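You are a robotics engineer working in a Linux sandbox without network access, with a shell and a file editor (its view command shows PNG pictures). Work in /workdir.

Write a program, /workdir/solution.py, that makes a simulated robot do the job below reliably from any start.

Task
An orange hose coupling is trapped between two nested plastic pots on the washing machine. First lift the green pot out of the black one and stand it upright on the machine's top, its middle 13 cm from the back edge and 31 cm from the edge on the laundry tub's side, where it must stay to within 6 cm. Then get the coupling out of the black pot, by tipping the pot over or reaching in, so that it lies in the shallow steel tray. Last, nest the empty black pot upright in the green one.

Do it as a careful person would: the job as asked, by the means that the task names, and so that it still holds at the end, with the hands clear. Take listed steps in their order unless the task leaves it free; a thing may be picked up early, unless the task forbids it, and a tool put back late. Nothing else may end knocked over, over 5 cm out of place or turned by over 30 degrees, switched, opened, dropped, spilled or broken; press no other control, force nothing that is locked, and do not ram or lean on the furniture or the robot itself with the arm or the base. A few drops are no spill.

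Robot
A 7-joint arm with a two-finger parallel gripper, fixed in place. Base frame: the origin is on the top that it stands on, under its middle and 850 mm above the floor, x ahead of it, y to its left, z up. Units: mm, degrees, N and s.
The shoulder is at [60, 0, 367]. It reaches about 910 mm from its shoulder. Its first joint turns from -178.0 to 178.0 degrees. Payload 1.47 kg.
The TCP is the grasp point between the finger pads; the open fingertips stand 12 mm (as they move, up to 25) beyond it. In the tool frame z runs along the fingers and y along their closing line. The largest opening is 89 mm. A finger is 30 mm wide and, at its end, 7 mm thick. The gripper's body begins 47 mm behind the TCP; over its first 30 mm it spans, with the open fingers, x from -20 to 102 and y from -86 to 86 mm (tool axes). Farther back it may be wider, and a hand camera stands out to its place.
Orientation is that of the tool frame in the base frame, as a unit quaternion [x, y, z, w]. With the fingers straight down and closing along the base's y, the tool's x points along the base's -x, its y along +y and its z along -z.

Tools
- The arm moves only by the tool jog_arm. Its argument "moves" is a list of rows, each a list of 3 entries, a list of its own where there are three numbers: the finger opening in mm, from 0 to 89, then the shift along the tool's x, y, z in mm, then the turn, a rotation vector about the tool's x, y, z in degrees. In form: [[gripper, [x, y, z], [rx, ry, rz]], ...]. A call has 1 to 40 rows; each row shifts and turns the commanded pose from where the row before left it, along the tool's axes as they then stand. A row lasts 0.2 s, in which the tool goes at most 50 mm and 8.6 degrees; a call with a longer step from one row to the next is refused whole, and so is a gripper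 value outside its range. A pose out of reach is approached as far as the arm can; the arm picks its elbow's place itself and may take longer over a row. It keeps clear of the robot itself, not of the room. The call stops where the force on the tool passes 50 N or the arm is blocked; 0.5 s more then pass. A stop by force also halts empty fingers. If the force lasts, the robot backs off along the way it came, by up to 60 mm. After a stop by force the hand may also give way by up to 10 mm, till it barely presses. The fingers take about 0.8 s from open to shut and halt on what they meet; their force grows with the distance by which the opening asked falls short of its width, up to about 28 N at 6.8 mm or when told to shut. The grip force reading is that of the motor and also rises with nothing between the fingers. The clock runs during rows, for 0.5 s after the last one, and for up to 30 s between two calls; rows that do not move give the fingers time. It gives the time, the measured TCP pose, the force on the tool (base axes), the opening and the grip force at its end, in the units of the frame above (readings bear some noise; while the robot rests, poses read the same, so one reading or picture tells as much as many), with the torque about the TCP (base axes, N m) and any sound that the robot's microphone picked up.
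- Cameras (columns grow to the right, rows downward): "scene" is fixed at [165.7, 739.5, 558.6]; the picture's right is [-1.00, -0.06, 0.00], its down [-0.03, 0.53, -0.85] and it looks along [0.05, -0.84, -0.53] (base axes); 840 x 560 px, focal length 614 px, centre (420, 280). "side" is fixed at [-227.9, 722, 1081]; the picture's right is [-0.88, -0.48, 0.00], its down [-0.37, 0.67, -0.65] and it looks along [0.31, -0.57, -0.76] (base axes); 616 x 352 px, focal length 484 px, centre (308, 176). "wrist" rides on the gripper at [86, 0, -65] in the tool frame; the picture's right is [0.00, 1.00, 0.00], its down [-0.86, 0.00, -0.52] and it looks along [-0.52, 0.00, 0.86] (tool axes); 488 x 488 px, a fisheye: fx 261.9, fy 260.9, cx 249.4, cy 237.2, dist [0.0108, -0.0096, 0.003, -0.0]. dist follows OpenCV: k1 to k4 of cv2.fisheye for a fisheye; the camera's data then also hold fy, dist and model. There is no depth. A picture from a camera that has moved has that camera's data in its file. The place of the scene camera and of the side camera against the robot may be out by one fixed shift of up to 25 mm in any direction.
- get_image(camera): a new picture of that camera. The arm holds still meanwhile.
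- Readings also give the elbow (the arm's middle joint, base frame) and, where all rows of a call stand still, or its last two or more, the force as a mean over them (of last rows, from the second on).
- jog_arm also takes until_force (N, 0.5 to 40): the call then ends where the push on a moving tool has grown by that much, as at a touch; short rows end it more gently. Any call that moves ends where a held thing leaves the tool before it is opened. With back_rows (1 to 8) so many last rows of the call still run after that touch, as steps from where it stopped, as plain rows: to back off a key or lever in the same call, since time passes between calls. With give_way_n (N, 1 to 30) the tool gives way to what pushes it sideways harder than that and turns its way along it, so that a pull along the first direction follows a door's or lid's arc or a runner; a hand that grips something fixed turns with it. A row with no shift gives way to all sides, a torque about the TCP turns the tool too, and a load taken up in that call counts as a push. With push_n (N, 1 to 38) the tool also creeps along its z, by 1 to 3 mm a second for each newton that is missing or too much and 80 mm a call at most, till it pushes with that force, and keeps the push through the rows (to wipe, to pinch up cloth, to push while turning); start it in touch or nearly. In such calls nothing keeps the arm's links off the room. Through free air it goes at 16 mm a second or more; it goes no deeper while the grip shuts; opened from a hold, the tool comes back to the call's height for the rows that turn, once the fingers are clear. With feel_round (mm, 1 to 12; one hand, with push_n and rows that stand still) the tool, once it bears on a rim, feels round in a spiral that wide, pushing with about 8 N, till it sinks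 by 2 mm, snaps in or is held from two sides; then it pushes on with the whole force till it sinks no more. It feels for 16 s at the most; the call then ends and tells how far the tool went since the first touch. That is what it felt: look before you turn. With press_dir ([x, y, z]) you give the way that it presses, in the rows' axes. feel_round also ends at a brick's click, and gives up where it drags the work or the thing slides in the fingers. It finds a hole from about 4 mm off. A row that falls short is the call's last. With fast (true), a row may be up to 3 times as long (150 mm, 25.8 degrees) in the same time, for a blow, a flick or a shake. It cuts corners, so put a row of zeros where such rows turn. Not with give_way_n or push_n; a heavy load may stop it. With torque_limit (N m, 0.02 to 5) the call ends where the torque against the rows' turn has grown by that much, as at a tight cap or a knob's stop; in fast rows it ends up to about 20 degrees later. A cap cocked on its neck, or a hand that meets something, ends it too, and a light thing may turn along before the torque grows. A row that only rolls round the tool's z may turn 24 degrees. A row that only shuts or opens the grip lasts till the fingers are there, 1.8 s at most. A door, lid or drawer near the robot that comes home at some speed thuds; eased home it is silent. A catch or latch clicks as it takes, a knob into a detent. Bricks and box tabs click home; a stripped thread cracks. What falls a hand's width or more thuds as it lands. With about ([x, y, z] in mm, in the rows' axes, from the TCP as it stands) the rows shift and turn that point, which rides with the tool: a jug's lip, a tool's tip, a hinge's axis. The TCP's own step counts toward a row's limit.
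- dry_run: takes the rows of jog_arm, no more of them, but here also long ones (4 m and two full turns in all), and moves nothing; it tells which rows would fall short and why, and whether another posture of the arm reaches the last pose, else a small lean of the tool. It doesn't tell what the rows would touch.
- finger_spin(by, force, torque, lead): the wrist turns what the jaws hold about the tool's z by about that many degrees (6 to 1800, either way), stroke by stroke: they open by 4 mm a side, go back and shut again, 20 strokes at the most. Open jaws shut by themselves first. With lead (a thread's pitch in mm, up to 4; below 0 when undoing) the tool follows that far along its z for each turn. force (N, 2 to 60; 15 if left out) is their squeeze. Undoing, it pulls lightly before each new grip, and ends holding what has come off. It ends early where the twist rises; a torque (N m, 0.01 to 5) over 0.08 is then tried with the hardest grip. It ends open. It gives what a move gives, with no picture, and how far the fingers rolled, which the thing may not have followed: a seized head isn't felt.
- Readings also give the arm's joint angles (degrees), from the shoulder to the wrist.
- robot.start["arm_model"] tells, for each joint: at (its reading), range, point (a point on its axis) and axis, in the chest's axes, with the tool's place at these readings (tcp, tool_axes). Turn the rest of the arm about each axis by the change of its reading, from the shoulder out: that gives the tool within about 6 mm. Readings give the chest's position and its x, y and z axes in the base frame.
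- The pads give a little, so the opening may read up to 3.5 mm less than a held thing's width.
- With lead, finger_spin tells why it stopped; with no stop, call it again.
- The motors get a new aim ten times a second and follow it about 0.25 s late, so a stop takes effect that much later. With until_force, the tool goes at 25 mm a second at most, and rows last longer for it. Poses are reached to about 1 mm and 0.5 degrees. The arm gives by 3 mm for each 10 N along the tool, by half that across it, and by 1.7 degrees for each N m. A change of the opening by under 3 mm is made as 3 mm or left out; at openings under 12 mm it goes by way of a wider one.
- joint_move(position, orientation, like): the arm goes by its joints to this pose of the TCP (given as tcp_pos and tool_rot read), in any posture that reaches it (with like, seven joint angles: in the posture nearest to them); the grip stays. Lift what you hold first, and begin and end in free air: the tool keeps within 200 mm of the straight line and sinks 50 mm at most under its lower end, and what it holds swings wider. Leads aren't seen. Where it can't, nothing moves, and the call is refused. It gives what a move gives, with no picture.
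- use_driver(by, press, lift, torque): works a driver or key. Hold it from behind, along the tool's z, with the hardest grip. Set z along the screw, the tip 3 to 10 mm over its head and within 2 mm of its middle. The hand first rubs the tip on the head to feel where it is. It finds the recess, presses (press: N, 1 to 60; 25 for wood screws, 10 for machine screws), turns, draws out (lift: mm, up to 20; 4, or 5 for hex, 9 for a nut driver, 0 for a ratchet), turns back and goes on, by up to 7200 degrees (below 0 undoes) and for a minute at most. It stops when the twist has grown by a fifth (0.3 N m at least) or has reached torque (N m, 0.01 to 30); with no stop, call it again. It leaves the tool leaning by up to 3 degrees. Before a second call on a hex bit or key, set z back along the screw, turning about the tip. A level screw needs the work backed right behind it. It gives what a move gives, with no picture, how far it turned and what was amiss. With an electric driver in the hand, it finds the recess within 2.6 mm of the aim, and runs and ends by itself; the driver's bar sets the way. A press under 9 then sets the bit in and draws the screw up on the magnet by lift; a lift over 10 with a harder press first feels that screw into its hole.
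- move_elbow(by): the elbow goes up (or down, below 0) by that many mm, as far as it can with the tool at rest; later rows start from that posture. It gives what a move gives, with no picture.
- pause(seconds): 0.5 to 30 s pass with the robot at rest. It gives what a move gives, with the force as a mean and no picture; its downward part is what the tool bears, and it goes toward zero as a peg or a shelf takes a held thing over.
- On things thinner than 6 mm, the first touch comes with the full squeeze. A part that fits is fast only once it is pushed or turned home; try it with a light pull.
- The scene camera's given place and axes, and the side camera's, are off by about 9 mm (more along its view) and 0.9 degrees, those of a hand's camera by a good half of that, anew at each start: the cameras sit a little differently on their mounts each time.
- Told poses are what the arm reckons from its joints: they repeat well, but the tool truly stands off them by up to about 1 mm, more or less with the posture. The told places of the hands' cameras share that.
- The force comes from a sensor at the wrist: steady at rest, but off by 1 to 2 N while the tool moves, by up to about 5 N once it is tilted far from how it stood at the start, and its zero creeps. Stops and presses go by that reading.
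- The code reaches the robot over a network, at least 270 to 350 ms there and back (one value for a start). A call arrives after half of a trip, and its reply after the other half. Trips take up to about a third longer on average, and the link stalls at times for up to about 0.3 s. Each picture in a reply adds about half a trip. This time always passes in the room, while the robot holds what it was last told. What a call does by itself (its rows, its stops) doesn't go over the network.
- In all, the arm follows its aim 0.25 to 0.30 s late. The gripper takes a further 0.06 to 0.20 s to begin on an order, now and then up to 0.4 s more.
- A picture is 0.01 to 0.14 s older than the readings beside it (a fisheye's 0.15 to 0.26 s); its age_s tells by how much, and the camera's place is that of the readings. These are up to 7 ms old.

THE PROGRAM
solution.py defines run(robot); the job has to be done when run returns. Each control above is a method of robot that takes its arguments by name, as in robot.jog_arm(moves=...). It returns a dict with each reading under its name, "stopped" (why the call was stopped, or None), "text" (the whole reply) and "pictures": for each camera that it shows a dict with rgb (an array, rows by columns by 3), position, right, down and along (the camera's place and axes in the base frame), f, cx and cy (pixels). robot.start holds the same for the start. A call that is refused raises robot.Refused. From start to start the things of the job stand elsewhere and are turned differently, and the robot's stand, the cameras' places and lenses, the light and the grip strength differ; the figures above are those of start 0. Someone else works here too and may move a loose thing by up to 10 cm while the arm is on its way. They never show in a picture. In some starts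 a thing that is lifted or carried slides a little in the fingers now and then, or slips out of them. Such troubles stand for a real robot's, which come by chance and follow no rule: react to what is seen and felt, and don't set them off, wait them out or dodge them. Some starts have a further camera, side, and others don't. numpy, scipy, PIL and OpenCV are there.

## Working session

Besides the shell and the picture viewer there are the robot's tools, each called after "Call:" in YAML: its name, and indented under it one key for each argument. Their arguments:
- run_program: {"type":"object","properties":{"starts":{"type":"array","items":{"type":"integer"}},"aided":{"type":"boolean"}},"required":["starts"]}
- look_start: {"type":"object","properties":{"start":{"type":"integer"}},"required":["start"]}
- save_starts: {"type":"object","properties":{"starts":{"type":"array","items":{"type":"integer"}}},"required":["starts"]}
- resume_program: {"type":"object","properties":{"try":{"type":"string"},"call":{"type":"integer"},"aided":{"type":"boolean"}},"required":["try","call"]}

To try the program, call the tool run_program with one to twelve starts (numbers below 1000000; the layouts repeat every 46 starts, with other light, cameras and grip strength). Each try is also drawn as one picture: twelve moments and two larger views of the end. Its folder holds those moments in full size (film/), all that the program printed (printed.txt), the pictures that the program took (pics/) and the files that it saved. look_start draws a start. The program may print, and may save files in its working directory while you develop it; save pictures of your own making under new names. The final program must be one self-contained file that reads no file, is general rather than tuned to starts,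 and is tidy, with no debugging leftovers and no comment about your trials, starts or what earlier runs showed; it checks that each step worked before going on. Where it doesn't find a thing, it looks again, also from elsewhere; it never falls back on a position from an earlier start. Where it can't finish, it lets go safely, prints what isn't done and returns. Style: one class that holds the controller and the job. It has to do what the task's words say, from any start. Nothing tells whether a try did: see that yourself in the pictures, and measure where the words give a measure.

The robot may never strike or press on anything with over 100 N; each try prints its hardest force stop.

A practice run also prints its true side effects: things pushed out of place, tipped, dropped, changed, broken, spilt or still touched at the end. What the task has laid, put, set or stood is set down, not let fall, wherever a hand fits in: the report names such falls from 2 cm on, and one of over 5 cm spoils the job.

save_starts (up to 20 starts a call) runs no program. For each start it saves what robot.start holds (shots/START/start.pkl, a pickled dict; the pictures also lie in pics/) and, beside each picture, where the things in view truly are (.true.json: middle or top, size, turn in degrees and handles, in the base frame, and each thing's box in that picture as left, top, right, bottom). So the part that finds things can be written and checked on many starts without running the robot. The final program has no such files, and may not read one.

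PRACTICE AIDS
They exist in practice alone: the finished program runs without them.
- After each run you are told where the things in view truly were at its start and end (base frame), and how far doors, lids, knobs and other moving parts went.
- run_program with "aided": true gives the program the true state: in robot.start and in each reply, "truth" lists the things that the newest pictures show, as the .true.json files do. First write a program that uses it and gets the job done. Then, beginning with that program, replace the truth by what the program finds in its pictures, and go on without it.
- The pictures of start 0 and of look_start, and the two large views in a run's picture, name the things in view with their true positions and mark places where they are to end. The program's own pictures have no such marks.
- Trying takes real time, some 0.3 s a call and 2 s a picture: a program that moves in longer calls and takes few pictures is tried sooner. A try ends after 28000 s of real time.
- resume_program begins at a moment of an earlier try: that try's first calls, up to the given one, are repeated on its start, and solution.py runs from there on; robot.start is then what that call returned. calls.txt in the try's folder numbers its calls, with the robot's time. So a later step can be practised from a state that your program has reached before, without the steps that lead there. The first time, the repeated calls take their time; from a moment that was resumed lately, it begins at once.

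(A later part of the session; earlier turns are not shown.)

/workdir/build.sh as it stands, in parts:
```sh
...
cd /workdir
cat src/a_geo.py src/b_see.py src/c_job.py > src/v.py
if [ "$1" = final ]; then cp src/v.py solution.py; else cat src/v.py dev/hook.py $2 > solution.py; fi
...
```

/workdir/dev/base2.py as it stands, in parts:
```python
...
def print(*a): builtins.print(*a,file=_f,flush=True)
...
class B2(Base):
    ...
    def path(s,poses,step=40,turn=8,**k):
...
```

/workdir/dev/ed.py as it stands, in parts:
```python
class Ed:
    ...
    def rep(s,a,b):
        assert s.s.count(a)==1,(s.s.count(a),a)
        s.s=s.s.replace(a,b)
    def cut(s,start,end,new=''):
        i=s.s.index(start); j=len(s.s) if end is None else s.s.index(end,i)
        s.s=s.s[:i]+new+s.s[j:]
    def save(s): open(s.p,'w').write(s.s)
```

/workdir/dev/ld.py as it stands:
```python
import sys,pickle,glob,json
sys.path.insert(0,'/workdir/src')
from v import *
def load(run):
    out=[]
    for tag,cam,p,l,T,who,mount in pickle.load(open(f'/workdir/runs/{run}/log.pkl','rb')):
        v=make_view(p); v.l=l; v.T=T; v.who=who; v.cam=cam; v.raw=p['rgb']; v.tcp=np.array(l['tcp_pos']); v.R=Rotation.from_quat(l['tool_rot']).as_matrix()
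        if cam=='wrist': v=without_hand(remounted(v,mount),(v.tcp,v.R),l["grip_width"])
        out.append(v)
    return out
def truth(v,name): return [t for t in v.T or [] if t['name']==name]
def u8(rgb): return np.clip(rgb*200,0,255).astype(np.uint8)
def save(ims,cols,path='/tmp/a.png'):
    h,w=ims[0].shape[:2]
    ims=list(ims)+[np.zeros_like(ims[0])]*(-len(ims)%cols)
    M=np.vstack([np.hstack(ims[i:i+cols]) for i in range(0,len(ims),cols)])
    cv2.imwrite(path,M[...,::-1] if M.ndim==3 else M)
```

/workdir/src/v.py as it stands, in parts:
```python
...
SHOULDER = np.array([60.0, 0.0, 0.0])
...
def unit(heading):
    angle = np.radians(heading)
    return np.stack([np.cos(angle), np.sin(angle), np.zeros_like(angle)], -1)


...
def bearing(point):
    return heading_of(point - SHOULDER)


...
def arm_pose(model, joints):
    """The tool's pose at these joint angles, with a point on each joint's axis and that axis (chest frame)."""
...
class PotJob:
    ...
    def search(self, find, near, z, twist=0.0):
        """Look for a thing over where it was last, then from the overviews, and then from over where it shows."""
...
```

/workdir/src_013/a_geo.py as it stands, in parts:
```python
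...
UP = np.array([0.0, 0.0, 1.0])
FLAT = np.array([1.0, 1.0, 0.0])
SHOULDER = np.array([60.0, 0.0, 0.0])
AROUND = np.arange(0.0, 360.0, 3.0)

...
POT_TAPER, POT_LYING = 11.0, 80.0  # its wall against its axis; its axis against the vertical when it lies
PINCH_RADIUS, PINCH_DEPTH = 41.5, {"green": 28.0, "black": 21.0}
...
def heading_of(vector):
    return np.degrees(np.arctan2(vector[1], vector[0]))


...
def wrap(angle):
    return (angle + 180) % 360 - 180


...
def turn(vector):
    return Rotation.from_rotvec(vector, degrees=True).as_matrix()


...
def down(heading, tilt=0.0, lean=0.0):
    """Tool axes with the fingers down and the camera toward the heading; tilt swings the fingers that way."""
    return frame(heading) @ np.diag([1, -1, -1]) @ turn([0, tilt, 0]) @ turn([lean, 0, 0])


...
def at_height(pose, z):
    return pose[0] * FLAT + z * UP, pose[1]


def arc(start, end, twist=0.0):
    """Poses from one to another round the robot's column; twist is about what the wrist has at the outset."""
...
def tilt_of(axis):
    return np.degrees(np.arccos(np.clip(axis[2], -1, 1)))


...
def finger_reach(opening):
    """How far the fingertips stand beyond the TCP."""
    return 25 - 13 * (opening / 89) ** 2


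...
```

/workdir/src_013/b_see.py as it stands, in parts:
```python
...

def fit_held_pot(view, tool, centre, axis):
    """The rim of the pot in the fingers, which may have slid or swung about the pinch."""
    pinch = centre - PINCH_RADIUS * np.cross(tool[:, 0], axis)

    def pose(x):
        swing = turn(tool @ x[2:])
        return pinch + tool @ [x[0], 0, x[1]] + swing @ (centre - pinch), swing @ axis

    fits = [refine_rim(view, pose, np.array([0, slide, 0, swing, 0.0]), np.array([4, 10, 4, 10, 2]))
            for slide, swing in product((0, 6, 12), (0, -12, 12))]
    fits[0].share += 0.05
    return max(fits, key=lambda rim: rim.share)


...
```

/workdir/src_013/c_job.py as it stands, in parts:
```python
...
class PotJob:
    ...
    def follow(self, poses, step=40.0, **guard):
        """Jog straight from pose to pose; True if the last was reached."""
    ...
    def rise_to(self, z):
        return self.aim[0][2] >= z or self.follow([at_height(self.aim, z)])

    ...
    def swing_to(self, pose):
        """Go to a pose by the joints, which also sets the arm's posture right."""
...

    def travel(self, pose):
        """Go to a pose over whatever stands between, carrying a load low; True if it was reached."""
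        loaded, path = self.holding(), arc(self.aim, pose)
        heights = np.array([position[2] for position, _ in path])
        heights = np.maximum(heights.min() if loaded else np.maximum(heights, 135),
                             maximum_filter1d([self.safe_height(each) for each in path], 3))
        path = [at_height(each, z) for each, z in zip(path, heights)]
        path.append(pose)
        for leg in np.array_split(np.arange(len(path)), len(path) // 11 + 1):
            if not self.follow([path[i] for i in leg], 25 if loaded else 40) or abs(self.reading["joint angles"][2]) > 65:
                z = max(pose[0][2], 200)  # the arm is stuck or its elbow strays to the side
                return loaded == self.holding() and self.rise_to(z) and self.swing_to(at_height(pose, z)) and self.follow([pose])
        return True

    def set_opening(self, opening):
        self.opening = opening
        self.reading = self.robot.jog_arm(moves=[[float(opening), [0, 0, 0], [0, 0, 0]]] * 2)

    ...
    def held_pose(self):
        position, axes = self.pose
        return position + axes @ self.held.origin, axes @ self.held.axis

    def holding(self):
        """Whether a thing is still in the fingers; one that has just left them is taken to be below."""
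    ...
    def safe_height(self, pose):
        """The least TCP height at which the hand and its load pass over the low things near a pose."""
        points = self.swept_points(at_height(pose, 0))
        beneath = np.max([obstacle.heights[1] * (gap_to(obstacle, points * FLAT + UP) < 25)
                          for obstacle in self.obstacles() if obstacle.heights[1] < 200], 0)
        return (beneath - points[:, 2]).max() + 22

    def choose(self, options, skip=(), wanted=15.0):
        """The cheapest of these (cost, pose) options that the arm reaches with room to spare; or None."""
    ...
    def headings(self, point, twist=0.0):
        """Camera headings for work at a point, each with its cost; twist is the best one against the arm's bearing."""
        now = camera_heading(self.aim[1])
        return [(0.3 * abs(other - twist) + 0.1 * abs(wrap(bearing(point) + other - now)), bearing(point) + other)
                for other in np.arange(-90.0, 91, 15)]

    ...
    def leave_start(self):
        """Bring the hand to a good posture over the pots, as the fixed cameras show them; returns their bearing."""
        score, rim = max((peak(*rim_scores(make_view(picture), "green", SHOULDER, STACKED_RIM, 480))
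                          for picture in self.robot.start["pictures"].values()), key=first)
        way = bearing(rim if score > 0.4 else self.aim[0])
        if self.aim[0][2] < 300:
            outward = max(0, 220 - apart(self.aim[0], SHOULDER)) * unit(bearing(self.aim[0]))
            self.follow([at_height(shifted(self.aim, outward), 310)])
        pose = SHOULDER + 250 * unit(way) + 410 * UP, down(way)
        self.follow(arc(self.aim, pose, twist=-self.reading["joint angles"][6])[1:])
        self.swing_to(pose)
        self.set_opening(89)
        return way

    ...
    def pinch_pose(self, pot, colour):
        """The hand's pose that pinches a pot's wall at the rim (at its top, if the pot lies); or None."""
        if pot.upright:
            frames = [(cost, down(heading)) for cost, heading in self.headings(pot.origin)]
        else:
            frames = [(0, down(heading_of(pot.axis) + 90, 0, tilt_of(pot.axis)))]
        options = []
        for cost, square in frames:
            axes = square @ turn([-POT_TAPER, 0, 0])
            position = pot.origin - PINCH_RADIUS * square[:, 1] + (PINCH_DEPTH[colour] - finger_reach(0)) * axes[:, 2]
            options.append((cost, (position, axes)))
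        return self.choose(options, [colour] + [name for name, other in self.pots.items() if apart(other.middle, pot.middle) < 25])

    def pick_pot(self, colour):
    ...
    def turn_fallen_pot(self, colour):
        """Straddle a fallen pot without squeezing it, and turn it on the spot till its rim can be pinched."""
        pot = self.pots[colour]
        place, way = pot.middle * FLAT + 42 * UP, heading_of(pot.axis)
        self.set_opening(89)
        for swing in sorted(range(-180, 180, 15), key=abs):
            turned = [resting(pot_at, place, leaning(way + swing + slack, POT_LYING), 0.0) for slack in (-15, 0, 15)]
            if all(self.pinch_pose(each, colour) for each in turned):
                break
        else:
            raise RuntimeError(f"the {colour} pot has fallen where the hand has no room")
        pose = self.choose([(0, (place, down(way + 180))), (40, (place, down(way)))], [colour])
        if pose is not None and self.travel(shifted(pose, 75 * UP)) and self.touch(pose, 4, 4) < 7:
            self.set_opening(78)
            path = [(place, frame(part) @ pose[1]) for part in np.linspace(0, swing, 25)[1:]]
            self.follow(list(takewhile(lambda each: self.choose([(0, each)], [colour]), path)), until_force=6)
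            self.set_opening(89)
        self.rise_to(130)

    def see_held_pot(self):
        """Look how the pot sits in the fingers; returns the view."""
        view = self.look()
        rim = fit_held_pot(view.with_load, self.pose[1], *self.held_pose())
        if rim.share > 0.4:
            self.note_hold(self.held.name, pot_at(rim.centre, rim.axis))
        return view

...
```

Call:
run_program:
  starts: [2,4,7,12,16,18]
  aided: true

```text
start 2: the program crashed; ended at 93 s after 42 calls; force stops 0; side effects: plastic pot tipped; hand towel is still touched; picture: runs/014_start2/film.png
truly, at the start (base frame, mm): plastic pot middle [235.0, 331.0, 93.0], turned -135.0 degrees; washing machine top top [251.0, 4.0, 0.0], turned -135.0 degrees; parts tray middle [362.0, 190.0, 11.0], turned -135.0 degrees; plastic pot middle [235.0, 331.0, 41.0], turned -135.0 degrees; hex nut middle [380.0, 221.0, 8.0], turned -135.0 degrees; hex nut middle [366.0, 187.0, 8.0], turned -115.0 degrees; hex nut middle [332.0, 173.0, 8.0], turned -95.0 degrees; sponge middle [475.0, 76.0, 16.0]; tap spout middle [830.0, 344.0, 280.0], turned to 0.0 degrees (shut 0.0, open 60.0)
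truly, at the end (base frame, mm): plastic pot middle [193.0, 137.0, 36.0], turned -156.0 degrees; washing machine top top [251.0, 4.0, 0.0], turned -135.0 degrees; hose coupling middle [235.0, 331.0, 29.0], turned -90.0 degrees; parts tray middle [362.0, 190.0, 11.0], turned -135.0 degrees; plastic pot middle [235.0, 331.0, 41.0], turned -135.0 degrees; hand towel middle [273.0, -281.0, 447.0], its own corners [[351.0, -204.0, 331.0], [183.0, -348.0, 341.0], [205.0, -358.0, 331.0], [363.0, -204.0, 343.0]], 6% lying open; hex nut middle [332.0, 173.0, 8.0], turned -95.0 degrees; hex nut middle [366.0, 187.0, 8.0], turned -115.0 degrees; hex nut middle [380.0, 221.0, 8.0], turned -135.0 degrees; sponge middle [475.0, 76.0, 16.0]
truly, parts that move: tap spout turns from 0 (shut) to 60 (open) degrees: 0 at the start, 0 to 0 on the way, 0 at the end; washing machine soap drawer slides from 0 (shut) to 200 (open) mm: 0 at the start, 0 to 0 on the way, 0 at the end; washing machine program dial turns from 0 (shut) to 315 (open) degrees: 0 at the start, 0 to 0 on the way, 0 at the end; washing machine power button slides from 0 (shut) to 2 (open) mm: -0 at the start, -0 to -0 on the way, -0 at the end
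Traceback (most recent call last):
  File "solution.py", line 1244, in run
    (DEV if 'DEV' in globals() else PotJob.run)(job)
    ~~~~~~~~~~~~~~~~~~~~~~~~~~~~~~~~~~~~~~~~~~~^^^^^
  File "solution.py", line 1278, in DEV
    job.seek_pot("green")
    ~~~~~~~~~~~~^^^^^^^^^
  File "solution.py", line 849, in seek_pot
    raise RuntimeError(f"the {colour} pot is nowhere to be seen")
RuntimeError: the green pot is nowhere to be seen

start 4: the program ran to its end; ended at 150 s after 62 calls; force stops 0; side effects: none; picture: runs/014_start4/film.png
truly, at the start (base frame, mm): plastic pot middle [292.0, 203.0, 93.0], turned -135.0 degrees; washing machine top top [216.0, -32.0, 0.0], turned -135.0 degrees; parts tray middle [419.0, 62.0, 11.0], turned -135.0 degrees; plastic pot middle [292.0, 203.0, 41.0], turned -135.0 degrees; hand towel middle [244.0, -307.0, 447.0], its own corners [[322.0, -221.0, 334.0], [159.0, -371.0, 339.0], [173.0, -387.0, 332.0], [330.0, -235.0, 338.0]], 6% lying open; sponge middle [532.0, -52.0, 16.0]; hex nut middle [389.0, 45.0, 8.0], turned -95.0 degrees; hex nut middle [424.0, 59.0, 8.0], turned -115.0 degrees; hex nut middle [437.0, 93.0, 8.0], turned -135.0 degrees
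truly, at the end (base frame, mm): plastic pot middle [307.0, -150.0, 41.0], turned 149.0 degrees; washing machine top top [216.0, -32.0, 0.0], turned -135.0 degrees; hose coupling middle [292.0, 203.0, 29.0], turned -90.0 degrees; parts tray middle [419.0, 62.0, 11.0], turned -135.0 degrees; plastic pot middle [292.0, 203.0, 41.0], turned -135.0 degrees; hex nut middle [389.0, 45.0, 8.0], turned -95.0 degrees; hex nut middle [424.0, 59.0, 8.0], turned -115.0 degrees; hex nut middle [437.0, 93.0, 8.0], turned -135.0 degrees; sponge middle [532.0, -52.0, 16.0]; hand towel middle [244.0, -307.0, 447.0], its own corners [[320.0, -225.0, 331.0], [155.0, -375.0, 341.0], [174.0, -387.0, 331.0], [338.0, -239.0, 340.0]], 6% lying open; washing machine soap drawer middle [207.0, 239.0, -80.0], slid to 0.0 (shut 0.0, open 200.0); washing machine program dial middle [15.0, 176.0, -73.0], turned to 0.0 degrees (shut 0.0, open 315.0)
truly, parts that move: washing machine soap drawer slides from 0 (shut) to 200 (open) mm: 0 at the start, 0 to 0 on the way, 0 at the end; washing machine program dial turns from 0 (shut) to 315 (open) degrees: 0 at the start, 0 to 0 on the way, 0 at the end; washing machine power button slides from 0 (shut) to 2 (open) mm: -0 at the start, -0 to -0 on the way, -0 at the end

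start 7: the program ran to its end; ended at 119 s after 50 calls; force stops 0; side effects: plastic pot tipped; picture: runs/014_start7/film.png
truly, at the start (base frame, mm): plastic pot middle [259.0, 231.0, 93.0], turned -135.0 degrees; washing machine top top [180.0, -67.0, 0.0], turned -135.0 degrees; parts tray middle [387.0, 90.0, 11.0], turned -135.0 degrees; plastic pot middle [259.0, 231.0, 41.0], turned -135.0 degrees; hand towel middle [209.0, -342.0, 447.0], its own corners [[287.0, -257.0, 334.0], [123.0, -407.0, 339.0], [138.0, -422.0, 332.0], [294.0, -271.0, 338.0]], 6% lying open; hex nut middle [356.0, 74.0, 8.0], turned -95.0 degrees; sponge middle [500.0, -23.0, 16.0]; hex nut middle [391.0, 87.0, 8.0], turned -115.0 degrees; hex nut middle [404.0, 122.0, 8.0], turned -135.0 degrees
truly, at the end (base frame, mm): plastic pot middle [293.0, -57.0, 36.0], turned 177.0 degrees; washing machine top top [180.0, -67.0, 0.0], turned -135.0 degrees; parts tray middle [387.0, 90.0, 11.0], turned -135.0 degrees; plastic pot middle [259.0, 231.0, 41.0], turned -135.0 degrees; hex nut middle [356.0, 74.0, 8.0], turned -95.0 degrees; sponge middle [500.0, -23.0, 16.0]; hex nut middle [391.0, 87.0, 8.0], turned -115.0 degrees; hand towel middle [209.0, -342.0, 447.0], its own corners [[287.0, -256.0, 334.0], [124.0, -407.0, 339.0], [139.0, -423.0, 332.0], [295.0, -270.0, 338.0]], 6% lying open; hex nut middle [404.0, 122.0, 8.0], turned -135.0 degrees
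truly, parts that move: washing machine soap drawer slides from 0 (shut) to 200 (open) mm: 0 at the start, 0 to 0 on the way, 0 at the end; washing machine program dial turns from 0 (shut) to 315 (open) degrees: 0 at the start, 0 to 0 on the way, 0 at the end
the green pot has fallen where the hand has no room

start 12: the program ran to its end; ended at 295 s after 130 calls; force stops 0; side effects: plastic pot tipped; picture: runs/014_start12/film.png
truly, at the start (base frame, mm): plastic pot middle [327.0, 298.0, 93.0], turned -135.0 degrees; washing machine top top [251.0, 4.0, 0.0], turned -135.0 degrees; parts tray middle [454.0, 157.0, 11.0], turned -135.0 degrees; plastic pot middle [327.0, 298.0, 41.0], turned -135.0 degrees; hand towel middle [280.0, -272.0, 447.0], its own corners [[357.0, -186.0, 334.0], [194.0, -336.0, 339.0], [208.0, -351.0, 332.0], [365.0, -200.0, 338.0]], 6% lying open; hex nut middle [424.0, 141.0, 8.0], turned -95.0 degrees; sponge middle [567.0, 44.0, 16.0]; hex nut middle [458.0, 154.0, 8.0], turned -115.0 degrees; hex nut middle [472.0, 189.0, 8.0], turned -135.0 degrees
truly, at the end (base frame, mm): plastic pot middle [323.0, 62.0, 36.0], turned -117.0 degrees; washing machine top top [251.0, 4.0, 0.0], turned -135.0 degrees; parts tray middle [454.0, 157.0, 11.0], turned -135.0 degrees; plastic pot middle [327.0, 298.0, 41.0], turned -135.0 degrees; hex nut middle [424.0, 141.0, 8.0], turned -95.0 degrees; hex nut middle [458.0, 154.0, 8.0], turned -115.0 degrees; hex nut middle [472.0, 189.0, 8.0], turned -135.0 degrees; sponge middle [567.0, 44.0, 16.0]; hand towel middle [280.0, -272.0, 447.0], its own corners [[357.0, -186.0, 334.0], [194.0, -336.0, 339.0], [208.0, -351.0, 332.0], [365.0, -200.0, 338.0]],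 6% lying open; washing machine soap drawer middle [242.0, 275.0, -80.0], slid to 0.0 (shut 0.0, open 200.0); washing machine program dial middle [50.0, 212.0, -73.0], turned to 0.0 degrees (shut 0.0, open 315.0)
truly, parts that move: washing machine soap drawer slides from 0 (shut) to 200 (open) mm: 0 at the start, 0 to 0 on the way, 0 at the end; washing machine program dial turns from 0 (shut) to 315 (open) degrees: 0 at the start, 0 to 0 on the way, 0 at the end; washing machine power button slides from 0 (shut) to 2 (open) mm: -0 at the start, -0 to -0 on the way, -0 at the end
the green pot would not stay in the fingers or at its place

start 16: the program ran to its end; ended at 215 s after 91 calls; force stops 0; side effects: none; picture: runs/014_start16/film.png
truly, at the start (base frame, mm): plastic pot middle [288.0, 330.0, 93.0], turned -135.0 degrees; washing machine top top [216.0, 39.0, 0.0], turned -135.0 degrees; parts tray middle [415.0, 189.0, 11.0], turned -135.0 degrees; plastic pot middle [288.0, 330.0, 41.0], turned -135.0 degrees; hand towel middle [244.0, -236.0, 447.0], its own corners [[322.0, -151.0, 334.0], [159.0, -301.0, 339.0], [173.0, -316.0, 332.0], [330.0, -165.0, 338.0]], 6% lying open; hex nut middle [385.0, 173.0, 8.0], turned -95.0 degrees; sponge middle [528.0, 76.0, 16.0]; hex nut middle [419.0, 186.0, 8.0], turned -115.0 degrees; hex nut middle [433.0, 221.0, 8.0], turned -135.0 degrees
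truly, at the end (base frame, mm): plastic pot middle [313.0, -70.0, 41.0], turned 30.0 degrees; washing machine top top [216.0, 39.0, 0.0], turned -135.0 degrees; parts tray middle [415.0, 189.0, 11.0], turned -135.0 degrees; plastic pot middle [288.0, 330.0, 41.0], turned -135.0 degrees; hex nut middle [385.0, 173.0, 8.0], turned -95.0 degrees; hex nut middle [419.0, 186.0, 8.0], turned -115.0 degrees; sponge middle [528.0, 76.0, 16.0]; hex nut middle [433.0, 221.0, 8.0], turned -135.0 degrees; hand towel middle [244.0, -236.0, 447.0], its own corners [[322.0, -151.0, 334.0], [159.0, -301.0, 339.0], [173.0, -316.0, 332.0], [330.0, -165.0, 338.0]], 6% lying open; washing machine soap drawer middle [207.0, 310.0, -80.0], slid to 0.0 (shut 0.0, open 200.0); washing machine program dial middle [15.0, 247.0, -73.0], turned to 0.0 degrees (shut 0.0, open 315.0)
truly, parts that move: washing machine soap drawer slides from 0 (shut) to 200 (open) mm: 0 at the start, 0 to 0 on the way, 0 at the end; washing machine program dial turns from 0 (shut) to 315 (open) degrees: 0 at the start, 0 to 0 on the way, 0 at the end; washing machine power button slides from 0 (shut) to 2 (open) mm: -0 at the start, -0 to -0 on the way, -0 at the end

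start 18: the program ran to its end; ended at 192 s after 78 calls; force stops 0; side effects: none; picture: runs/014_start18/film.png
truly, at the start (base frame, mm): plastic pot middle [327.0, 239.0, 93.0], turned -135.0 degrees; washing machine top top [251.0, 4.0, 0.0], turned -135.0 degrees; parts tray middle [454.0, 98.0, 11.0], turned -135.0 degrees; plastic pot middle [327.0, 239.0, 41.0], turned -135.0 degrees; hex nut middle [472.0, 129.0, 8.0], turned -135.0 degrees; hex nut middle [424.0, 81.0, 8.0], turned -95.0 degrees; hex nut middle [458.0, 95.0, 8.0], turned -115.0 degrees
truly, at the end (base frame, mm): plastic pot middle [350.0, -106.0, 41.0], turned -20.0 degrees; washing machine top top [251.0, 4.0, 0.0], turned -135.0 degrees; parts tray middle [454.0, 98.0, 11.0], turned -135.0 degrees; plastic pot middle [327.0, 239.0, 41.0], turned -135.0 degrees; hex nut middle [424.0, 81.0, 8.0], turned -95.0 degrees; hex nut middle [458.0, 95.0, 8.0], turned -115.0 degrees; hex nut middle [472.0, 129.0, 8.0], turned -135.0 degrees; sponge middle [567.0, -15.0, 16.0]; hand towel middle [280.0, -272.0, 447.0], its own corners [[357.0, -186.0, 334.0], [194.0, -336.0, 339.0], [208.0, -351.0, 332.0], [365.0, -200.0, 338.0]], 6% lying open; washing machine soap drawer middle [242.0, 275.0, -80.0], slid to 0.0 (shut 0.0, open 200.0)
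truly, parts that move: washing machine soap drawer slides from 0 (shut) to 200 (open) mm: 0 at the start, 0 to 0 on the way, 0 at the end; washing machine program dial turns from 0 (shut) to 315 (open) degrees: 0 at the start, 0 to 0 on the way, 0 at the end
```

```bash
cd /workdir; for s in 2 7 12; do echo == $s; awk '/# topple/{f=1} f' runs/014_start$s/out.txt | sed 's/(hose[^)]*),//; s/(part[^)]*),//' | cut -c1-165 | head -42; done
```

```text
== 2
  # topple green [267.  99.   0.] 246.12453299741122 55
66 jog travel<topple<DEV [266,216,181] F[0,-1,0] w9.5 [42,-20,-5,167,38,32,-14] 
71 jog travel<topple<DEV [269,119,147] F[0,-1,-1] w9.5 [46,-68,-119,180,-74,33,29] 
72 jog rise_to<travel<topple<DEV [269,119,192] F[-1,-1,-1] w9.5 [22,-109,-120,181,-82,79,39] 
74 jog touch<topple<DEV [269,114,175] F[-1,-1,-1] w9.5 [11,-110,-132,181,-90,86,34] 
76 jog set_opening<release<topple<DEV [269,114,175] F[-1,-1,-1] w49.8 [11,-110,-132,181,-90,86,34] 
78 jog release<topple<DEV [268,106,185] F[-1,-1,0] w49.8 [8,-114,-129,181,-86,90,35] 
78 jog rise_to<topple<DEV [268,106,186] F[0,-1,0] w49.8 [9,-115,-129,181,-86,90,35] 
80 jog travel<look_down_on<search<seek_pot [268,106,186] F[0,-1,0] w49.8 [9,-115,-129,181,-86,90,35] 
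81 jog rise_to<travel<look_down_on<search [268,106,186] F[0,-1,0] w49.8 [9,-115,-129,181,-86,90,35] 
PIC7 look_down_on<search<seek_pot<DEV [(plas,[193,137,36],80),(plas,[235,331,41],0)]
  # see_pot None
  # see_fallen_pot None
86 jog travel<search<seek_pot<DEV [178,220,411] F[0,0,-1] w49.8 [127,-65,-35,138,-32,101,42] 
PIC8 search<seek_pot<DEV [(plas,[193,137,36],80),(plas,[235,331,41],0)]
  # see_pot None
  # see_fallen_pot None
90 jog travel<search<seek_pot<DEV [253,158,410] F[1,0,-1] w49.8 [113,-71,-37,137,-36,106,48] 
91 jog travel<search<seek_pot<DEV [280,113,408] F[0,0,-1] w49.8 [106,-74,-38,137,-38,109,52] stopped in row 5: the arm was blocked (forearm on something 
93 jog rise_to<travel<search<seek_pot [280,113,408] F[0,0,0] w49.8 [105,-74,-38,137,-38,109,52] stopped in row 1: the arm was blocked (forearm on something 
PIC9 search<seek_pot<DEV [(plas,[193,137,36],80),(plas,[235,331,41],0)]
  # see_pot None
  # see_fallen_pot None
  # mount [-0.5,1.8,7.5,-0.3,-0.0,0.2] top ('[252.0,4.0,0.0]', -135.0) cpu 21
== 7
  # topple green [293.  -8.   0.] -92.16823209945946 55
66 jog travel<topple<DEV [304,108,149] F[0,0,0] w3.5 [26,-13,-17,165,35,37,-41] 
68 jog travel<topple<DEV [292,-18,149] F[0,0,0] w3.5 [4,11,-44,153,49,73,-79] 
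72 jog touch<topple<DEV [292,-18,99] F[0,0,0] w3.5 [0,25,-38,150,58,73,-89] 
74 jog set_opening<release<topple<DEV [292,-18,99] F[0,0,0] w49.5 [1,25,-38,150,58,73,-89] 
76 jog release<topple<DEV [289,-76,169] F[0,0,0] w49.5 [0,13,-49,146,42,80,-79] 
78 jog rise_to<topple<DEV [288,-76,200] F[0,0,0] w49.5 [1,5,-51,146,36,81,-72] 
80 jog travel<look_down_on<search<seek_pot [302,-22,182] F[0,0,0] w49.5 [-8,-36,-26,179,34,36,-23] 
81 jog rise_to<travel<look_down_on<search [302,-23,200] F[0,-1,0] w49.5 [-12,-41,-23,178,30,42,-18] 
85 joi swing_to<travel<look_down_on<search [295,72,200] F[0,0,0] w49.5 [18,-35,-1,171,-1,44,110] 
86 jog travel<look_down_on<search<seek_pot [295,72,152] F[0,0,0] w49.5 [18,-24,-1,174,-1,30,109] 
PIC7 look_down_on<search<seek_pot<DEV [(plas,[293,-57,36],80),(plas,[259,231,41],0)]
  # see_pot None
  # see_fallen_pot None
92 jog travel<search<seek_pot<DEV [270,132,282] F[0,0,0] w49.5 [40,-45,-7,161,-6,64,60] 
96 jog travel<search<seek_pot<DEV [228,185,411] F[0,0,0] w49.5 [63,-47,-10,140,-8,86,10] 
PIC8 search<seek_pot<DEV [(plas,[293,-57,36],80),(plas,[259,231,41],0)]
  # see_pot None
  # see_fallen_pot None
101 jog travel<search<seek_pot<DEV [307,33,411] F[0,0,0] w49.5 [43,-51,-22,140,-17,89,22] 
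PIC9 search<seek_pot<DEV [(plas,[293,-57,36],80),(plas,[259,231,41],0)]
  # see_pot None
  # see_fallen_pot green [292.0,-56.1,41.0] -94
105 jog travel<look_down_on<search<seek_pot [305,-54,281] F[0,0,0] w49.5 [42,-63,-46,158,-40,80,-16] 
108 jog travel<look_down_on<search<seek_pot [272,-134,152] F[0,0,0] w49.5 [33,-68,-79,166,-73,72,-59] 
109 jog rise_to<travel<look_down_on<search [272,-134,200] F[0,0,0] w49.5 [30,-72,-66,164,-62,79,-61] 
112 joi swing_to<travel<look_down_on<search [273,-134,200] F[0,0,0] w49.5 [-32,-33,0,170,0,44,-109] 
113 jog travel<look_down_on<search<seek_pot [273,-134,152] F[0,0,0] w49.5 [-32,-22,0,172,0,30,-108] 
PIC10 look_down_on<search<seek_pot<DEV [(plas,[293,-57,36],80),(plas,[259,231,41],0)]
  # see_pot None
  # see_fallen_pot green [294.5,-56.3,41.0] -91
116 jog set_opening<pick_pot<stand_green_pot<DEV [273,-134,152] F[0,0,0] w35.5 [-32,-22,0,172,0,30,-108] 
118 jog set_opening<turn_fallen_pot<pick_pot<stand_green_pot [273,-134,152] F[0,0,0] w88.8 [-32,-22,0,172,0,30,-108] 
119 jog rise_to<let_go<DEV [273,-134,200] F[0,0,0] w88.8 [-32,-34,-1,170,-1,44,-108] 
  # mount [-0.5,3.8,-0.5,-0.2,0.7,0.6] top ('[180.0,-64.0,0.0]', -135.0) cpu 21
== 12
  # topple green [305.  87.   0.] -40.54327498333141 55
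66 jog travel<topple<DEV [331,194,196] F[0,0,0] w4.8 [21,-6,4,148,26,51,-43] 
68 jog travel<topple<DEV [312,79,148] F[0,0,0] w4.8 [4,20,-10,135,31,78,-78] 
72 jog touch<topple<DEV [313,79,99] F[0,0,0] w4.8 [3,28,-8,133,33,73,-82] 
74 jog set_opening<release<topple<DEV [313,79,99] F[0,0,0] w49.6 [3,28,-8,133,33,73,-82] 
76 jog release<topple<DEV [358,41,169] F[0,0,0] w49.6 [0,23,-11,124,27,86,-77] 
77 jog rise_to<topple<DEV [357,41,200] F[0,0,0] w49.6 [0,19,-11,124,26,90,-75] 
82 jog travel<look_down_on<search<seek_pot [312,6,152] F[0,0,0] w49.6 [9,-22,-9,172,-7,30,-88] 
PIC7 look_down_on<search<seek_pot<DEV [(plas,[327,69,36],80),(plas,[327,298,41],0)]
  # see_pot None
  # see_fallen_pot green [327.3,69.0,41.0] -42
84 jog travel<look_down_on<search<seek_pot [306,-9,151] F[0,0,0] w49.6 [3,-23,-7,173,-5,30,-74] 
PIC8 look_down_on<search<seek_pot<DEV [(plas,[327,69,36],80),(plas,[327,298,41],0)]
  # see_pot None
  # see_fallen_pot green [327.4,68.5,41.0] -42
87 jog set_opening<pick_pot<stand_green_pot<DEV [307,-9,151] F[0,0,0] w35.5 [3,-23,-7,173,-5,30,-74] 
89 jog set_opening<turn_fallen_pot<pick_pot<stand_green_pot [307,-9,151] F[0,0,0] w88.7 [3,-23,-7,173,-5,30,-74] 
93 jog travel<turn_fallen_pot<pick_pot<stand_green_pot [328,67,116] F[0,0,0] w88.7 [24,-7,-12,168,-4,18,-120] 
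98 jog touch<turn_fallen_pot<pick_pot<stand_green_pot [328,68,42] F[0,0,1] w88.7 [17,16,1,165,12,-2,-132] 
100 jog set_opening<turn_fallen_pot<pick_pot<stand_green_pot [328,67,43] F[0,0,1] w78.4 [16,16,1,165,12,-2,-132] 
102 jog turn_fallen_pot<pick_pot<stand_green_pot<DEV [328,68,42] F[0,0,0] w78.4 [15,16,1,165,4,-1,-142] 
103 jog set_opening<turn_fallen_pot<pick_pot<stand_green_pot [328,68,42] F[0,0,0] w88.7 [15,16,1,165,4,-1,-142] 
105 jog rise_to<turn_fallen_pot<pick_pot<stand_green_pot [328,67,130] F[0,0,0] w88.7 [21,-10,-8,168,-4,22,-136] 
108 jog travel<look_down_on<search<seek_pot [319,22,143] F[0,0,0] w88.7 [9,-17,-6,171,-3,26,-102] 
111 jog travel<look_down_on<search<seek_pot [307,-11,152] F[0,0,0] w88.7 [0,-23,-3,173,-2,30,-76] 
PIC9 look_down_on<search<seek_pot<stand_green_pot [(plas,[326,68,36],80),(plas,[327,298,41],0)]
  # see_pot None
  # see_fallen_pot green [326.7,68.0,41.0] -28
114 jog set_opening<pick_pot<stand_green_pot<DEV [307,-10,152] F[0,0,0] w35.5 [0,-23,-3,173,-2,30,-76] 
116 jog set_opening<turn_fallen_pot<pick_pot<stand_green_pot [307,-10,152] F[0,0,0] w88.7 [0,-23,-3,173,-2,30,-76] 
119 jog travel<turn_fallen_pot<pick_pot<stand_green_pot [321,31,135] F[0,0,0] w88.7 [12,-15,-7,171,-4,24,-107] 
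121 jog travel<turn_fallen_pot<pick_pot<stand_green_pot [327,66,117] F[0,0,0] w88.7 [23,-7,-10,168,-4,19,-135] 
126 jog touch<turn_fallen_pot<pick_pot<stand_green_pot [327,67,43] F[0,0,0] w88.7 [16,16,1,165,12,-1,-146] 
128 jog set_opening<turn_fallen_pot<pick_pot<stand_green_pot [327,67,44] F[0,0,0] w78.4 [16,16,1,165,12,-1,-146] 
129 jog turn_fallen_pot<pick_pot<stand_green_pot<DEV [327,67,44] F[0,0,1] w78.4 [16,16,1,166,11,-1,-147] 
130 jog set_opening<turn_fallen_pot<pick_pot<stand_green_pot [327,67,44] F[0,0,0] w88.7 [16,16,1,166,11,-1,-147] 
132 jog rise_to<turn_fallen_pot<pick_pot<stand_green_pot [327,66,132] F[0,0,0] w88.7 [23,-11,-11,168,-5,23,-136] 
135 jog travel<look_down_on<search<seek_pot [318,22,143] F[0,0,0] w88.7 [11,-18,-8,171,-5,26,-102] 
138 jog travel<look_down_on<search<seek_pot [305,-10,153] F[0,0,1] w88.7 [1,-24,-5,173,-3,30,-75] 
PIC10 look_down_on<search<seek_pot<stand_green_pot [(plas,[326,67,36],80),(plas,[327,298,41],0)]
  # see_pot None
  # see_fallen_pot green [326.0,66.7,41.0] -28
```

```bash
cd /workdir && python - <<'EOF'
import sys,glob,re,pickle; sys.path.insert(0,'dev')
from ld import *
st=pickle.load(open(sorted(glob.glob('shots/*/start.pkl'))[0],'rb')); M=st['arm_model']
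tcp,ax,P,D=arm_pose(M,M['at']); print('wrist to tcp',np.linalg.norm(tcp-P[5]),(tcp-P[5])@ax,M['range'])
for f in sorted(glob.glob('runs/01[34]_*/out.txt')):
    o=[]
    for l in open(f):
        m=re.search(r'w[\d.]+ \[([-\d,]+)\]',l)
        if m and 'leave_start' not in l:
            J=[int(x) for x in m.group(1).split(',')]
            tcp,ax,P,D=arm_pose(M,J)
            w=tcp-280*ax[:,2]; e=P[3]
            o.append((round(abs((e-SHOULDER)@unit(bearing(w)+90))),l.split()[2][:40],J[:4]))
    print(f.split('/')[-2],sorted(o)[::-1][0],sorted(x[0] for x in o)[-8:])
EOF
```

```text
wrist to tcp 258.2273804227584 [-63.45064  41.79872 246.79602] [[-175.0, 175.0], [-116.0, 118.0], [-175.0, 175.0], [-3.0, 181.0], [-175.0, 175.0], [-95.0, 178.0], [-175.0, 175.0]]
013_start12 (125, 'travel<look_down_on<search<seek_pot', [11, -47, -39, 172]) [48, 49, 49, 55, 66, 67, 112, 125]
013_start13 (102, 'travel<set_pot_down<put_in_green_pot<nes', [27, -37, -39, 167]) [76, 78, 82, 83, 85, 96, 99, 102]
013_start14 (115, 'travel<look_down_on<search<seek_pot', [7, -48, -35, 173]) [44, 49, 50, 52, 53, 67, 68, 115]
013_start15 (250, 'travel<look_down_on<search<seek_pot', [-25, -71, -63, 168]) [129, 142, 149, 154, 161, 179, 209, 250]
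013_start16 (227, 'travel<put_in_tray<lay_coupling', [68, 75, -50, 151]) [66, 66, 72, 205, 219, 222, 224, 227]
013_start17 (66, 'travel<survey', [38, -47, -12, 141]) [36, 37, 40, 47, 49, 52, 53, 66]
013_start18 (102, 'travel<look_down_on<search<seek_pot', [6, -45, -32, 172]) [32, 33, 33, 38, 45, 75, 86, 102]
013_start19 (271, 'travel<survey', [-88, -94, 33, 132]) [109, 116, 232, 234, 237, 250, 258, 271]
013_start20 (161, 'travel<look_down_on<search<seek_pot', [-2, -54, -46, 172]) [53, 54, 57, 66, 68, 68, 100, 161]
013_start21 (142, 'travel<look_down_on<search<seek_pot', [-7, -51, -42, 173]) [41, 44, 45, 45, 46, 61, 74, 142]
013_start7 (189, 'travel<look_down_on<search<seek_pot', [-11, -58, -52, 171]) [67, 74, 78, 85, 109, 124, 172, 189]
013_start9 (73, 'travel<look_down_on<search<seek_coupling', [37, -25, 39, 171]) [63, 63, 67, 68, 71, 72, 73, 73]
014_start12 (67, 'travel<survey<DEV', [26, -47, -12, 140]) [32, 32, 32, 32, 32, 33, 40, 67]
014_start16 (202, 'rise_to<travel<look_down_on<search', [48, -57, -56, 168]) [85, 89, 95, 95, 110, 110, 192, 202]
014_start18 (139, 'travel<look_down_on<search<seek_pot', [68, -61, -54, 181]) [93, 94, 94, 95, 110, 112, 137, 139]
014_start2 (281, 'travel<topple<DEV', [46, -68, -119, 180]) [202, 202, 231, 237, 262, 271, 271, 281]
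014_start4 (123, 'travel<pick_pot<stand_green_pot<DEV', [-26, 37, -35, 141]) [72, 74, 85, 85, 116, 122, 122, 123]
014_start7 (264, 'travel<look_down_on<search<seek_pot', [33, -68, -79, 166]) [100, 100, 100, 102, 129, 220, 264, 264]
```

```bash
cd /workdir && head -24 runs/013_start19/out.txt | cut -c1-150; echo; awk '/nest_black/{f=1} f' runs/013_start15/out.txt | grep -v '^PIC\|#' | cut -c1-150; python - <<'EOF'
import pickle,glob,numpy as np
for f in sorted(glob.glob('/workdir/shots/*/start.pkl'),key=lambda f:int(f.split('/')[-2])):
    s=pickle.load(open(f,'rb')); print(f.split('/')[-2],np.round(s['tcp_pos']),np.round(s['joint angles']),np.round(s['elbow']))
EOF
```

```text
9 jog leave_start<survey [233,183,420] F[1,0,0] w88.8 [-63,-93,32,130,47,133,-42] 
12 jog leave_start<survey [180,220,411] F[0,0,0] w88.8 [-62,-102,27,130,48,144,-87] 
REFUSED joint_move swing_to<leave_start<survey it found no way there; nothing moved
14 jog set_opening<leave_start<survey [180,220,411] F[0,0,0] w88.8 [-62,-102,27,130,48,144,-87] 
15 jog travel<survey [180,220,411] F[0,0,0] w88.8 [-62,-102,27,130,48,144,-87] 
PIC0 survey [(plas,[206,248,93],0),(part,[333,107,11],0),(plas,[206,248,41],0)]
22 jog travel<survey [254,157,410] F[0,0,0] w88.8 [-76,-98,31,131,48,138,-81] 
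24 jog travel<survey [292,90,411] F[0,0,0] w88.8 [-88,-94,33,132,47,132,-76] 
PIC1 survey [(plas,[206,248,93],0),(part,[333,107,11],0),(plas,[206,248,41],0)]
31 jog travel<calibrate<survey [267,174,370] F[0,0,0] w88.8 [-77,-106,34,135,56,140,-47] 
33 jog travel<calibrate<survey [210,250,330] F[0,-1,0] w88.8 [-61,-115,36,138,65,144,-12] 
PIC2 calibrate<survey [(plas,[206,248,93],0),(part,[333,107,11],0),(plas,[206,248,41],0)]
35 jog travel<calibrate<survey [210,250,322] F[0,0,0] w88.8 [-59,-116,38,139,66,143,-11] 
40 joi swing_to<travel<calibrate<survey [210,248,215] F[0,0,0] w88.8 [57,-26,2,162,1,44,64] 
41 jog travel<calibrate<survey [210,248,215] F[0,-1,0] w88.8 [57,-26,2,162,1,44,64] 
PIC3 calibrate<survey [(plas,[206,248,93],0),(part,[333,107,11],0),(plas,[206,248,41],0)]
44 jog travel<calibrate<survey [220,266,220] F[0,-1,0] w88.8 [63,-13,-8,148,5,56,25] 
46 jog travel<calibrate<survey [231,283,224] F[0,-1,0] w88.8 [65,2,-6,131,0,72,0] 
PIC4 calibrate<survey [(plas,[206,248,93],0),(part,[333,107,11],0),(plas,[206,248,41],0)]
48 jog travel<calibrate<survey [220,269,220] F[0,-1,0] w88.8 [67,-12,-4,148,-8,56,-24] 
50 jog travel<calibrate<survey [209,255,215] F[0,0,0] w88.8 [73,-25,-15,161,-9,44,-58] 
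PIC5 calibrate<survey [(plas,[206,248,93],0),(part,[333,107,11],0),(plas,[206,248,41],0)]
63 jog set_opening<pick_pot<stand_green_pot [209,255,215] F[0,-1,0] w35.9 [73,-25,-14,161,-9,44,-58] 
65 jog travel<pick_pot<stand_green_pot [182,267,200] F[0,-1,0] w35.9 [67,-24,1,164,-8,38,-15] 

162 jog set_opening<pick_pot<nest_black_pot [272,110,152] F[0,0,0] w36.0 [4,-28,32,174,27,33,92] 
164 jog travel<pick_pot<nest_black_pot [275,96,146] F[0,0,0] w36.0 [6,-22,25,172,13,34,55] 
167 jog travel<pick_pot<nest_black_pot [276,83,140] F[0,0,0] w36.0 [8,-22,23,174,-3,31,24] 
172 jog touch<take<pick_pot<nest_black_pot [277,73,86] F[0,0,0] w35.6 [-14,-3,34,172,-36,15,46] 
174 jog set_opening<take<pick_pot<nest_black_pot [277,73,86] F[0,0,1] w6.8 [-14,-3,34,172,-36,15,47] 
175 jog take<pick_pot<nest_black_pot [277,72,101] F[0,0,0] w6.4 [-6,-10,30,174,-18,18,34] 
178 jog travel<look_down_on<search<seek_pot [280,-65,136] F[0,0,0] w6.4 [-16,-23,3,178,-14,25,2] 
181 jog travel<look_down_on<search<seek_pot [203,-178,199] F[0,0,0] w6.4 [-36,-44,-18,175,-20,48,-23] 
184 jog travel<look_down_on<search<seek_pot [95,-226,196] F[0,0,0] w6.4 [-25,-71,-63,168,-60,77,-14] 
187 jog travel<set_pot_down<put_in_green_pot<nest_black_pot [150,-240,198] F[0,0,0] w6.4 [-12,-57,-59,166,-58,66,21] 
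189 jog travel<set_pot_down<put_in_green_pot<nest_black_pot [210,-240,193] F[0,0,0] w6.4 [4,-37,-58,159,-49,59,52] 
193 jog set_pot_down<put_in_green_pot<nest_black_pot [209,-240,192] F[0,0,0] w6.4 [3,-36,-57,160,-51,58,54] 
201 jog touch<set_pot_down<put_in_green_pot<nest_black_pot [209,-239,111] F[0,0,0] w6.4 [23,-12,-82,162,-52,30,55] stopped in row 35: the force on the
203 jog set_opening<release<set_pot_down<put_in_green_pot [210,-238,112] F[0,0,0] w30.0 [22,-12,-82,162,-52,30,55] 
205 jog release<set_pot_down<put_in_green_pot<nest_black_pot [220,-233,171] F[0,0,0] w30.0 [7,-31,-60,160,-51,52,56] 
208 jog travel<look_down_on<search<seek_pot [200,-181,177] F[0,0,0] w30.0 [-13,-47,-51,172,-46,52,91] 
212 jog travel<look_down_on<search<seek_coupling [277,-105,150] F[0,0,1] w30.0 [10,-31,-47,172,-39,36,103] 
220 jog travel<finish [302,-44,292] F[0,0,0] w30.0 [29,-56,-34,159,-29,74,62] 
223 jog travel<finish [310,12,410] F[0,0,0] w30.0 [51,-56,-29,139,-24,93,30] 
0 [481.  31. 388.] [  88.  -38.  -65.  116.  -34.   84. -147.] [ 103. -166.  611.]
1 [150.  24. 188.] [  9. -58.   6. 181.   5.  78.  -9.] [-161.  -28.  565.]
2 [423. 274. 388.] [  32.   -5.    5.  112.    0.   72. -143.] [ 81.  19. 663.]
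3 [312. -76. 326.] [-73. -61.  42. 150.  36.  84. 126.] [ 23. 237. 543.]
4 [389. -96. 366.] [-23. -26.   6. 136.   3.  71. 161.] [-15.  37. 653.]
5 [337. 131. 420.] [  59.  -38.  -24.  132.  -15.   84. -139.] [   4. -133.  627.]
6 [251. 268. 368.] [  43.  -29.    9.  137.    5.   72. -130.] [-18. -61. 648.]
7 [374. -14. 387.] [  72.  -60.  -47.  133.  -39.   95. -141.] [  23. -235.  546.]
8 [404. 349. 382.] [  38.    2.    7.  105.   -0.   73. -134.] [106.  45. 658.]
9 [400. 354. 347.] [  40.    3.    6.  110.   -0.   67. -134.] [109.  49. 657.]
10 [356.  52. 412.] [  74.  -54.  -40.  132.  -32.   93. -135.] [  35. -213.  573.]
11 [334. 148. 355.] [  60.  -36.  -26.  141.  -16.   73. -136.] [  12. -130.  631.]
12 [392.   4. 393.] [  54.  -40.  -40.  132.  -25.   82. -155.] [  -6. -149.  616.]
13 [377. 212. 415.] [  56.  -20.  -19.  122.   -7.   78. -140.] [ 43. -55. 659.]
14 [ 302. -107.  392.] [-84. -60.  37. 140.  31.  94. 119.] [ 65. 234. 551.]
15 [415.  17. 453.] [  79.  -46.  -48.  117.  -33.   97. -144.] [  61. -192.  595.]
16 [382.  58. 394.] [  69.  -44.  -42.  132.  -28.   85. -141.] [  29. -179.  603.]
17 [324. 380. 347.] [  49.   -2.    6.  116.    0.   66. -125.] [ 83.  35. 662.]
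18 [316. 332. 360.] [  44.  -11.    8.  123.    2.   68. -129.] [ 52.   2. 665.]
19 [316. -54. 456.] [-88. -65.  36. 127.  34. 109. 121.] [ 84. 248. 529.]
20 [389. 364. 456.] [  42.    3.    6.   93.   -0.   85. -132.] [105.  48. 657.]
21 [356. 141. 410.] [  62.  -35.  -28.  130.  -16.   81. -139.] [  22. -125.  635.]
22 [144. 340. 428.] [  67.  -25.    7.  124.    3.   81. -107.] [ 24. -70. 654.]
23 [218. 355. 379.] [  59.  -17.    6.  126.    2.   71. -116.] [ 36. -30. 662.]
24 [353. 233. 447.] [  46.  -20.   -6.  117.   -2.   83. -139.] [ 29. -42. 660.]
25 [406. 115. 355.] [  71.  -31.  -44.  132.  -22.   72. -142.] [  56. -125.  637.]
26 [488. 216. 376.] [  21.    0.    6.  108.   -0.   71. -153.] [109.  24. 660.]
27 [363. 391. 385.] [  45.    3.    7.  104.   -0.   73. -128.] [103.  53. 657.]
28 [160. 482. 385.] [  73.    3.    6.  104.   -0.   73. -102.] [ 75.  64. 657.]
29 [389. 114. 406.] [  72.  -36.  -40.  128.  -22.   82. -139.] [  49. -143.  628.]
```

```bash
cd /workdir && python - <<'EOF'
import sys; sys.path.insert(0,'dev')
from ed import Ed
e=Ed('c_job.py')
e.cut('''    def travel(self, pose):''','''    def set_opening''','''    def mind_elbow(self):
        """Raise the elbow if it strays to the side, toward the wall or the towel; False if the upper arm has wound up."""
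        wrist = self.aim[0] - WRIST_BEHIND * self.aim[1][:, 2]
        if abs((self.reading["elbow"] - SHOULDER) @ unit(bearing(wrist) + 90)) > 150:
            self.reading = self.robot.move_elbow(by=250.0)
        return abs(self.reading["joint angles"][2]) < 70

    def glide(self, path, step=40.0):
        """Follow a long path leg by leg, minding the elbow between the legs; True if its end was reached."""
        legs = np.array_split(np.arange(len(path)), len(path) // 10 + 1)
        return all(self.follow([path[i] for i in leg], step) and self.mind_elbow() for leg in legs)

    def travel(self, pose):
        """Go to a pose over whatever stands between, carrying a load low; True if it was reached."""
        loaded, path = self.holding(), arc(self.aim, pose)
        heights = np.array([position[2] for position, _ in path])
        heights = np.maximum(heights.min() if loaded else np.maximum(heights, 135),
                             maximum_filter1d([self.safe_height(each) for each in path], 3))
        if self.glide([at_height(each, z) for each, z in zip(path, heights)] + [pose], 25 if loaded else 40):
            return True
        if loaded and not self.holding():
            return False
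        z = max(heights.max() + 50, 200)
        self.rise_to(z)
        return self.aim[0][2] > z - 40 and self.swing_to(at_height(pose, max(z, pose[0][2]))) and self.follow([pose])

''')
e.rep('''        self.follow(arc(self.aim, pose, twist=-self.reading["joint angles"][6])[1:])
''','''        self.mind_elbow()
        self.glide(arc(self.aim, pose, twist=-self.reading["joint angles"][6])[1:])
''')
e.cut('''        if pot.upright:
            frames =''','''        return self.choose(options, [colour] + [name''','''        if pot.upright:
            frames = [(cost, 1, down(heading)) for cost, heading in self.headings(pot.origin)]
        else:
            frames = [(abs(wrap(heading_of(pot.axis) + 90 * side - bearing(pot.origin))), side,
                       down(heading_of(pot.axis) + 90 * side, 0, side * tilt_of(pot.axis))) for side in (1, -1)]
        options = []
        for cost, side, square in frames:
            axes = square @ turn([-side * POT_TAPER, 0, 0])
            wall = pot.origin - side * PINCH_RADIUS * square[:, 1]
            options.append((cost, (wall + (PINCH_DEPTH[colour] - finger_reach(0)) * axes[:, 2], axes)))
''')
e.rep('''place, way = pot.middle * FLAT + 42 * UP''','''place, way = pot.middle * FLAT + 47 * UP''')
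e.rep('''for slack in (-15, 0, 15)]''','''for slack in (-10, 10)]''')
e.rep('''        pose = self.choose([(0, (place, down(way + 180))), (40, (place, down(way)))], [colour])
''','''        pose = self.choose([(abs(wrap(heading + swing / 2 - bearing(place))), (place, down(heading)))
                            for heading in (way, way + 180)], [colour])
''')
e.rep("fit_held_pot(view.with_load, self.pose[1], *self.held_pose())","fit_held_pot(view.with_load, *self.pose, *self.held_pose())")
e.save()
e=Ed('b_see.py')
e.rep('''def fit_held_pot(view, tool, centre, axis):
    """The rim of the pot in the fingers, which may have slid or swung about the pinch."""
    pinch = centre - PINCH_RADIUS * np.cross(tool[:, 0], axis)

''','''def fit_held_pot(view, pinch, tool, centre, axis):
    """The rim of the pot in the fingers, which may have slid or swung about the pinch."""
''')
e.save()
e=Ed('a_geo.py')
e.rep('''AROUND = np''','''WRIST_BEHIND = 250.0
AROUND = np''')
e.save()
EOF
./build.sh dev dev/x_topple.py
```

```text
1296 solution.py
```

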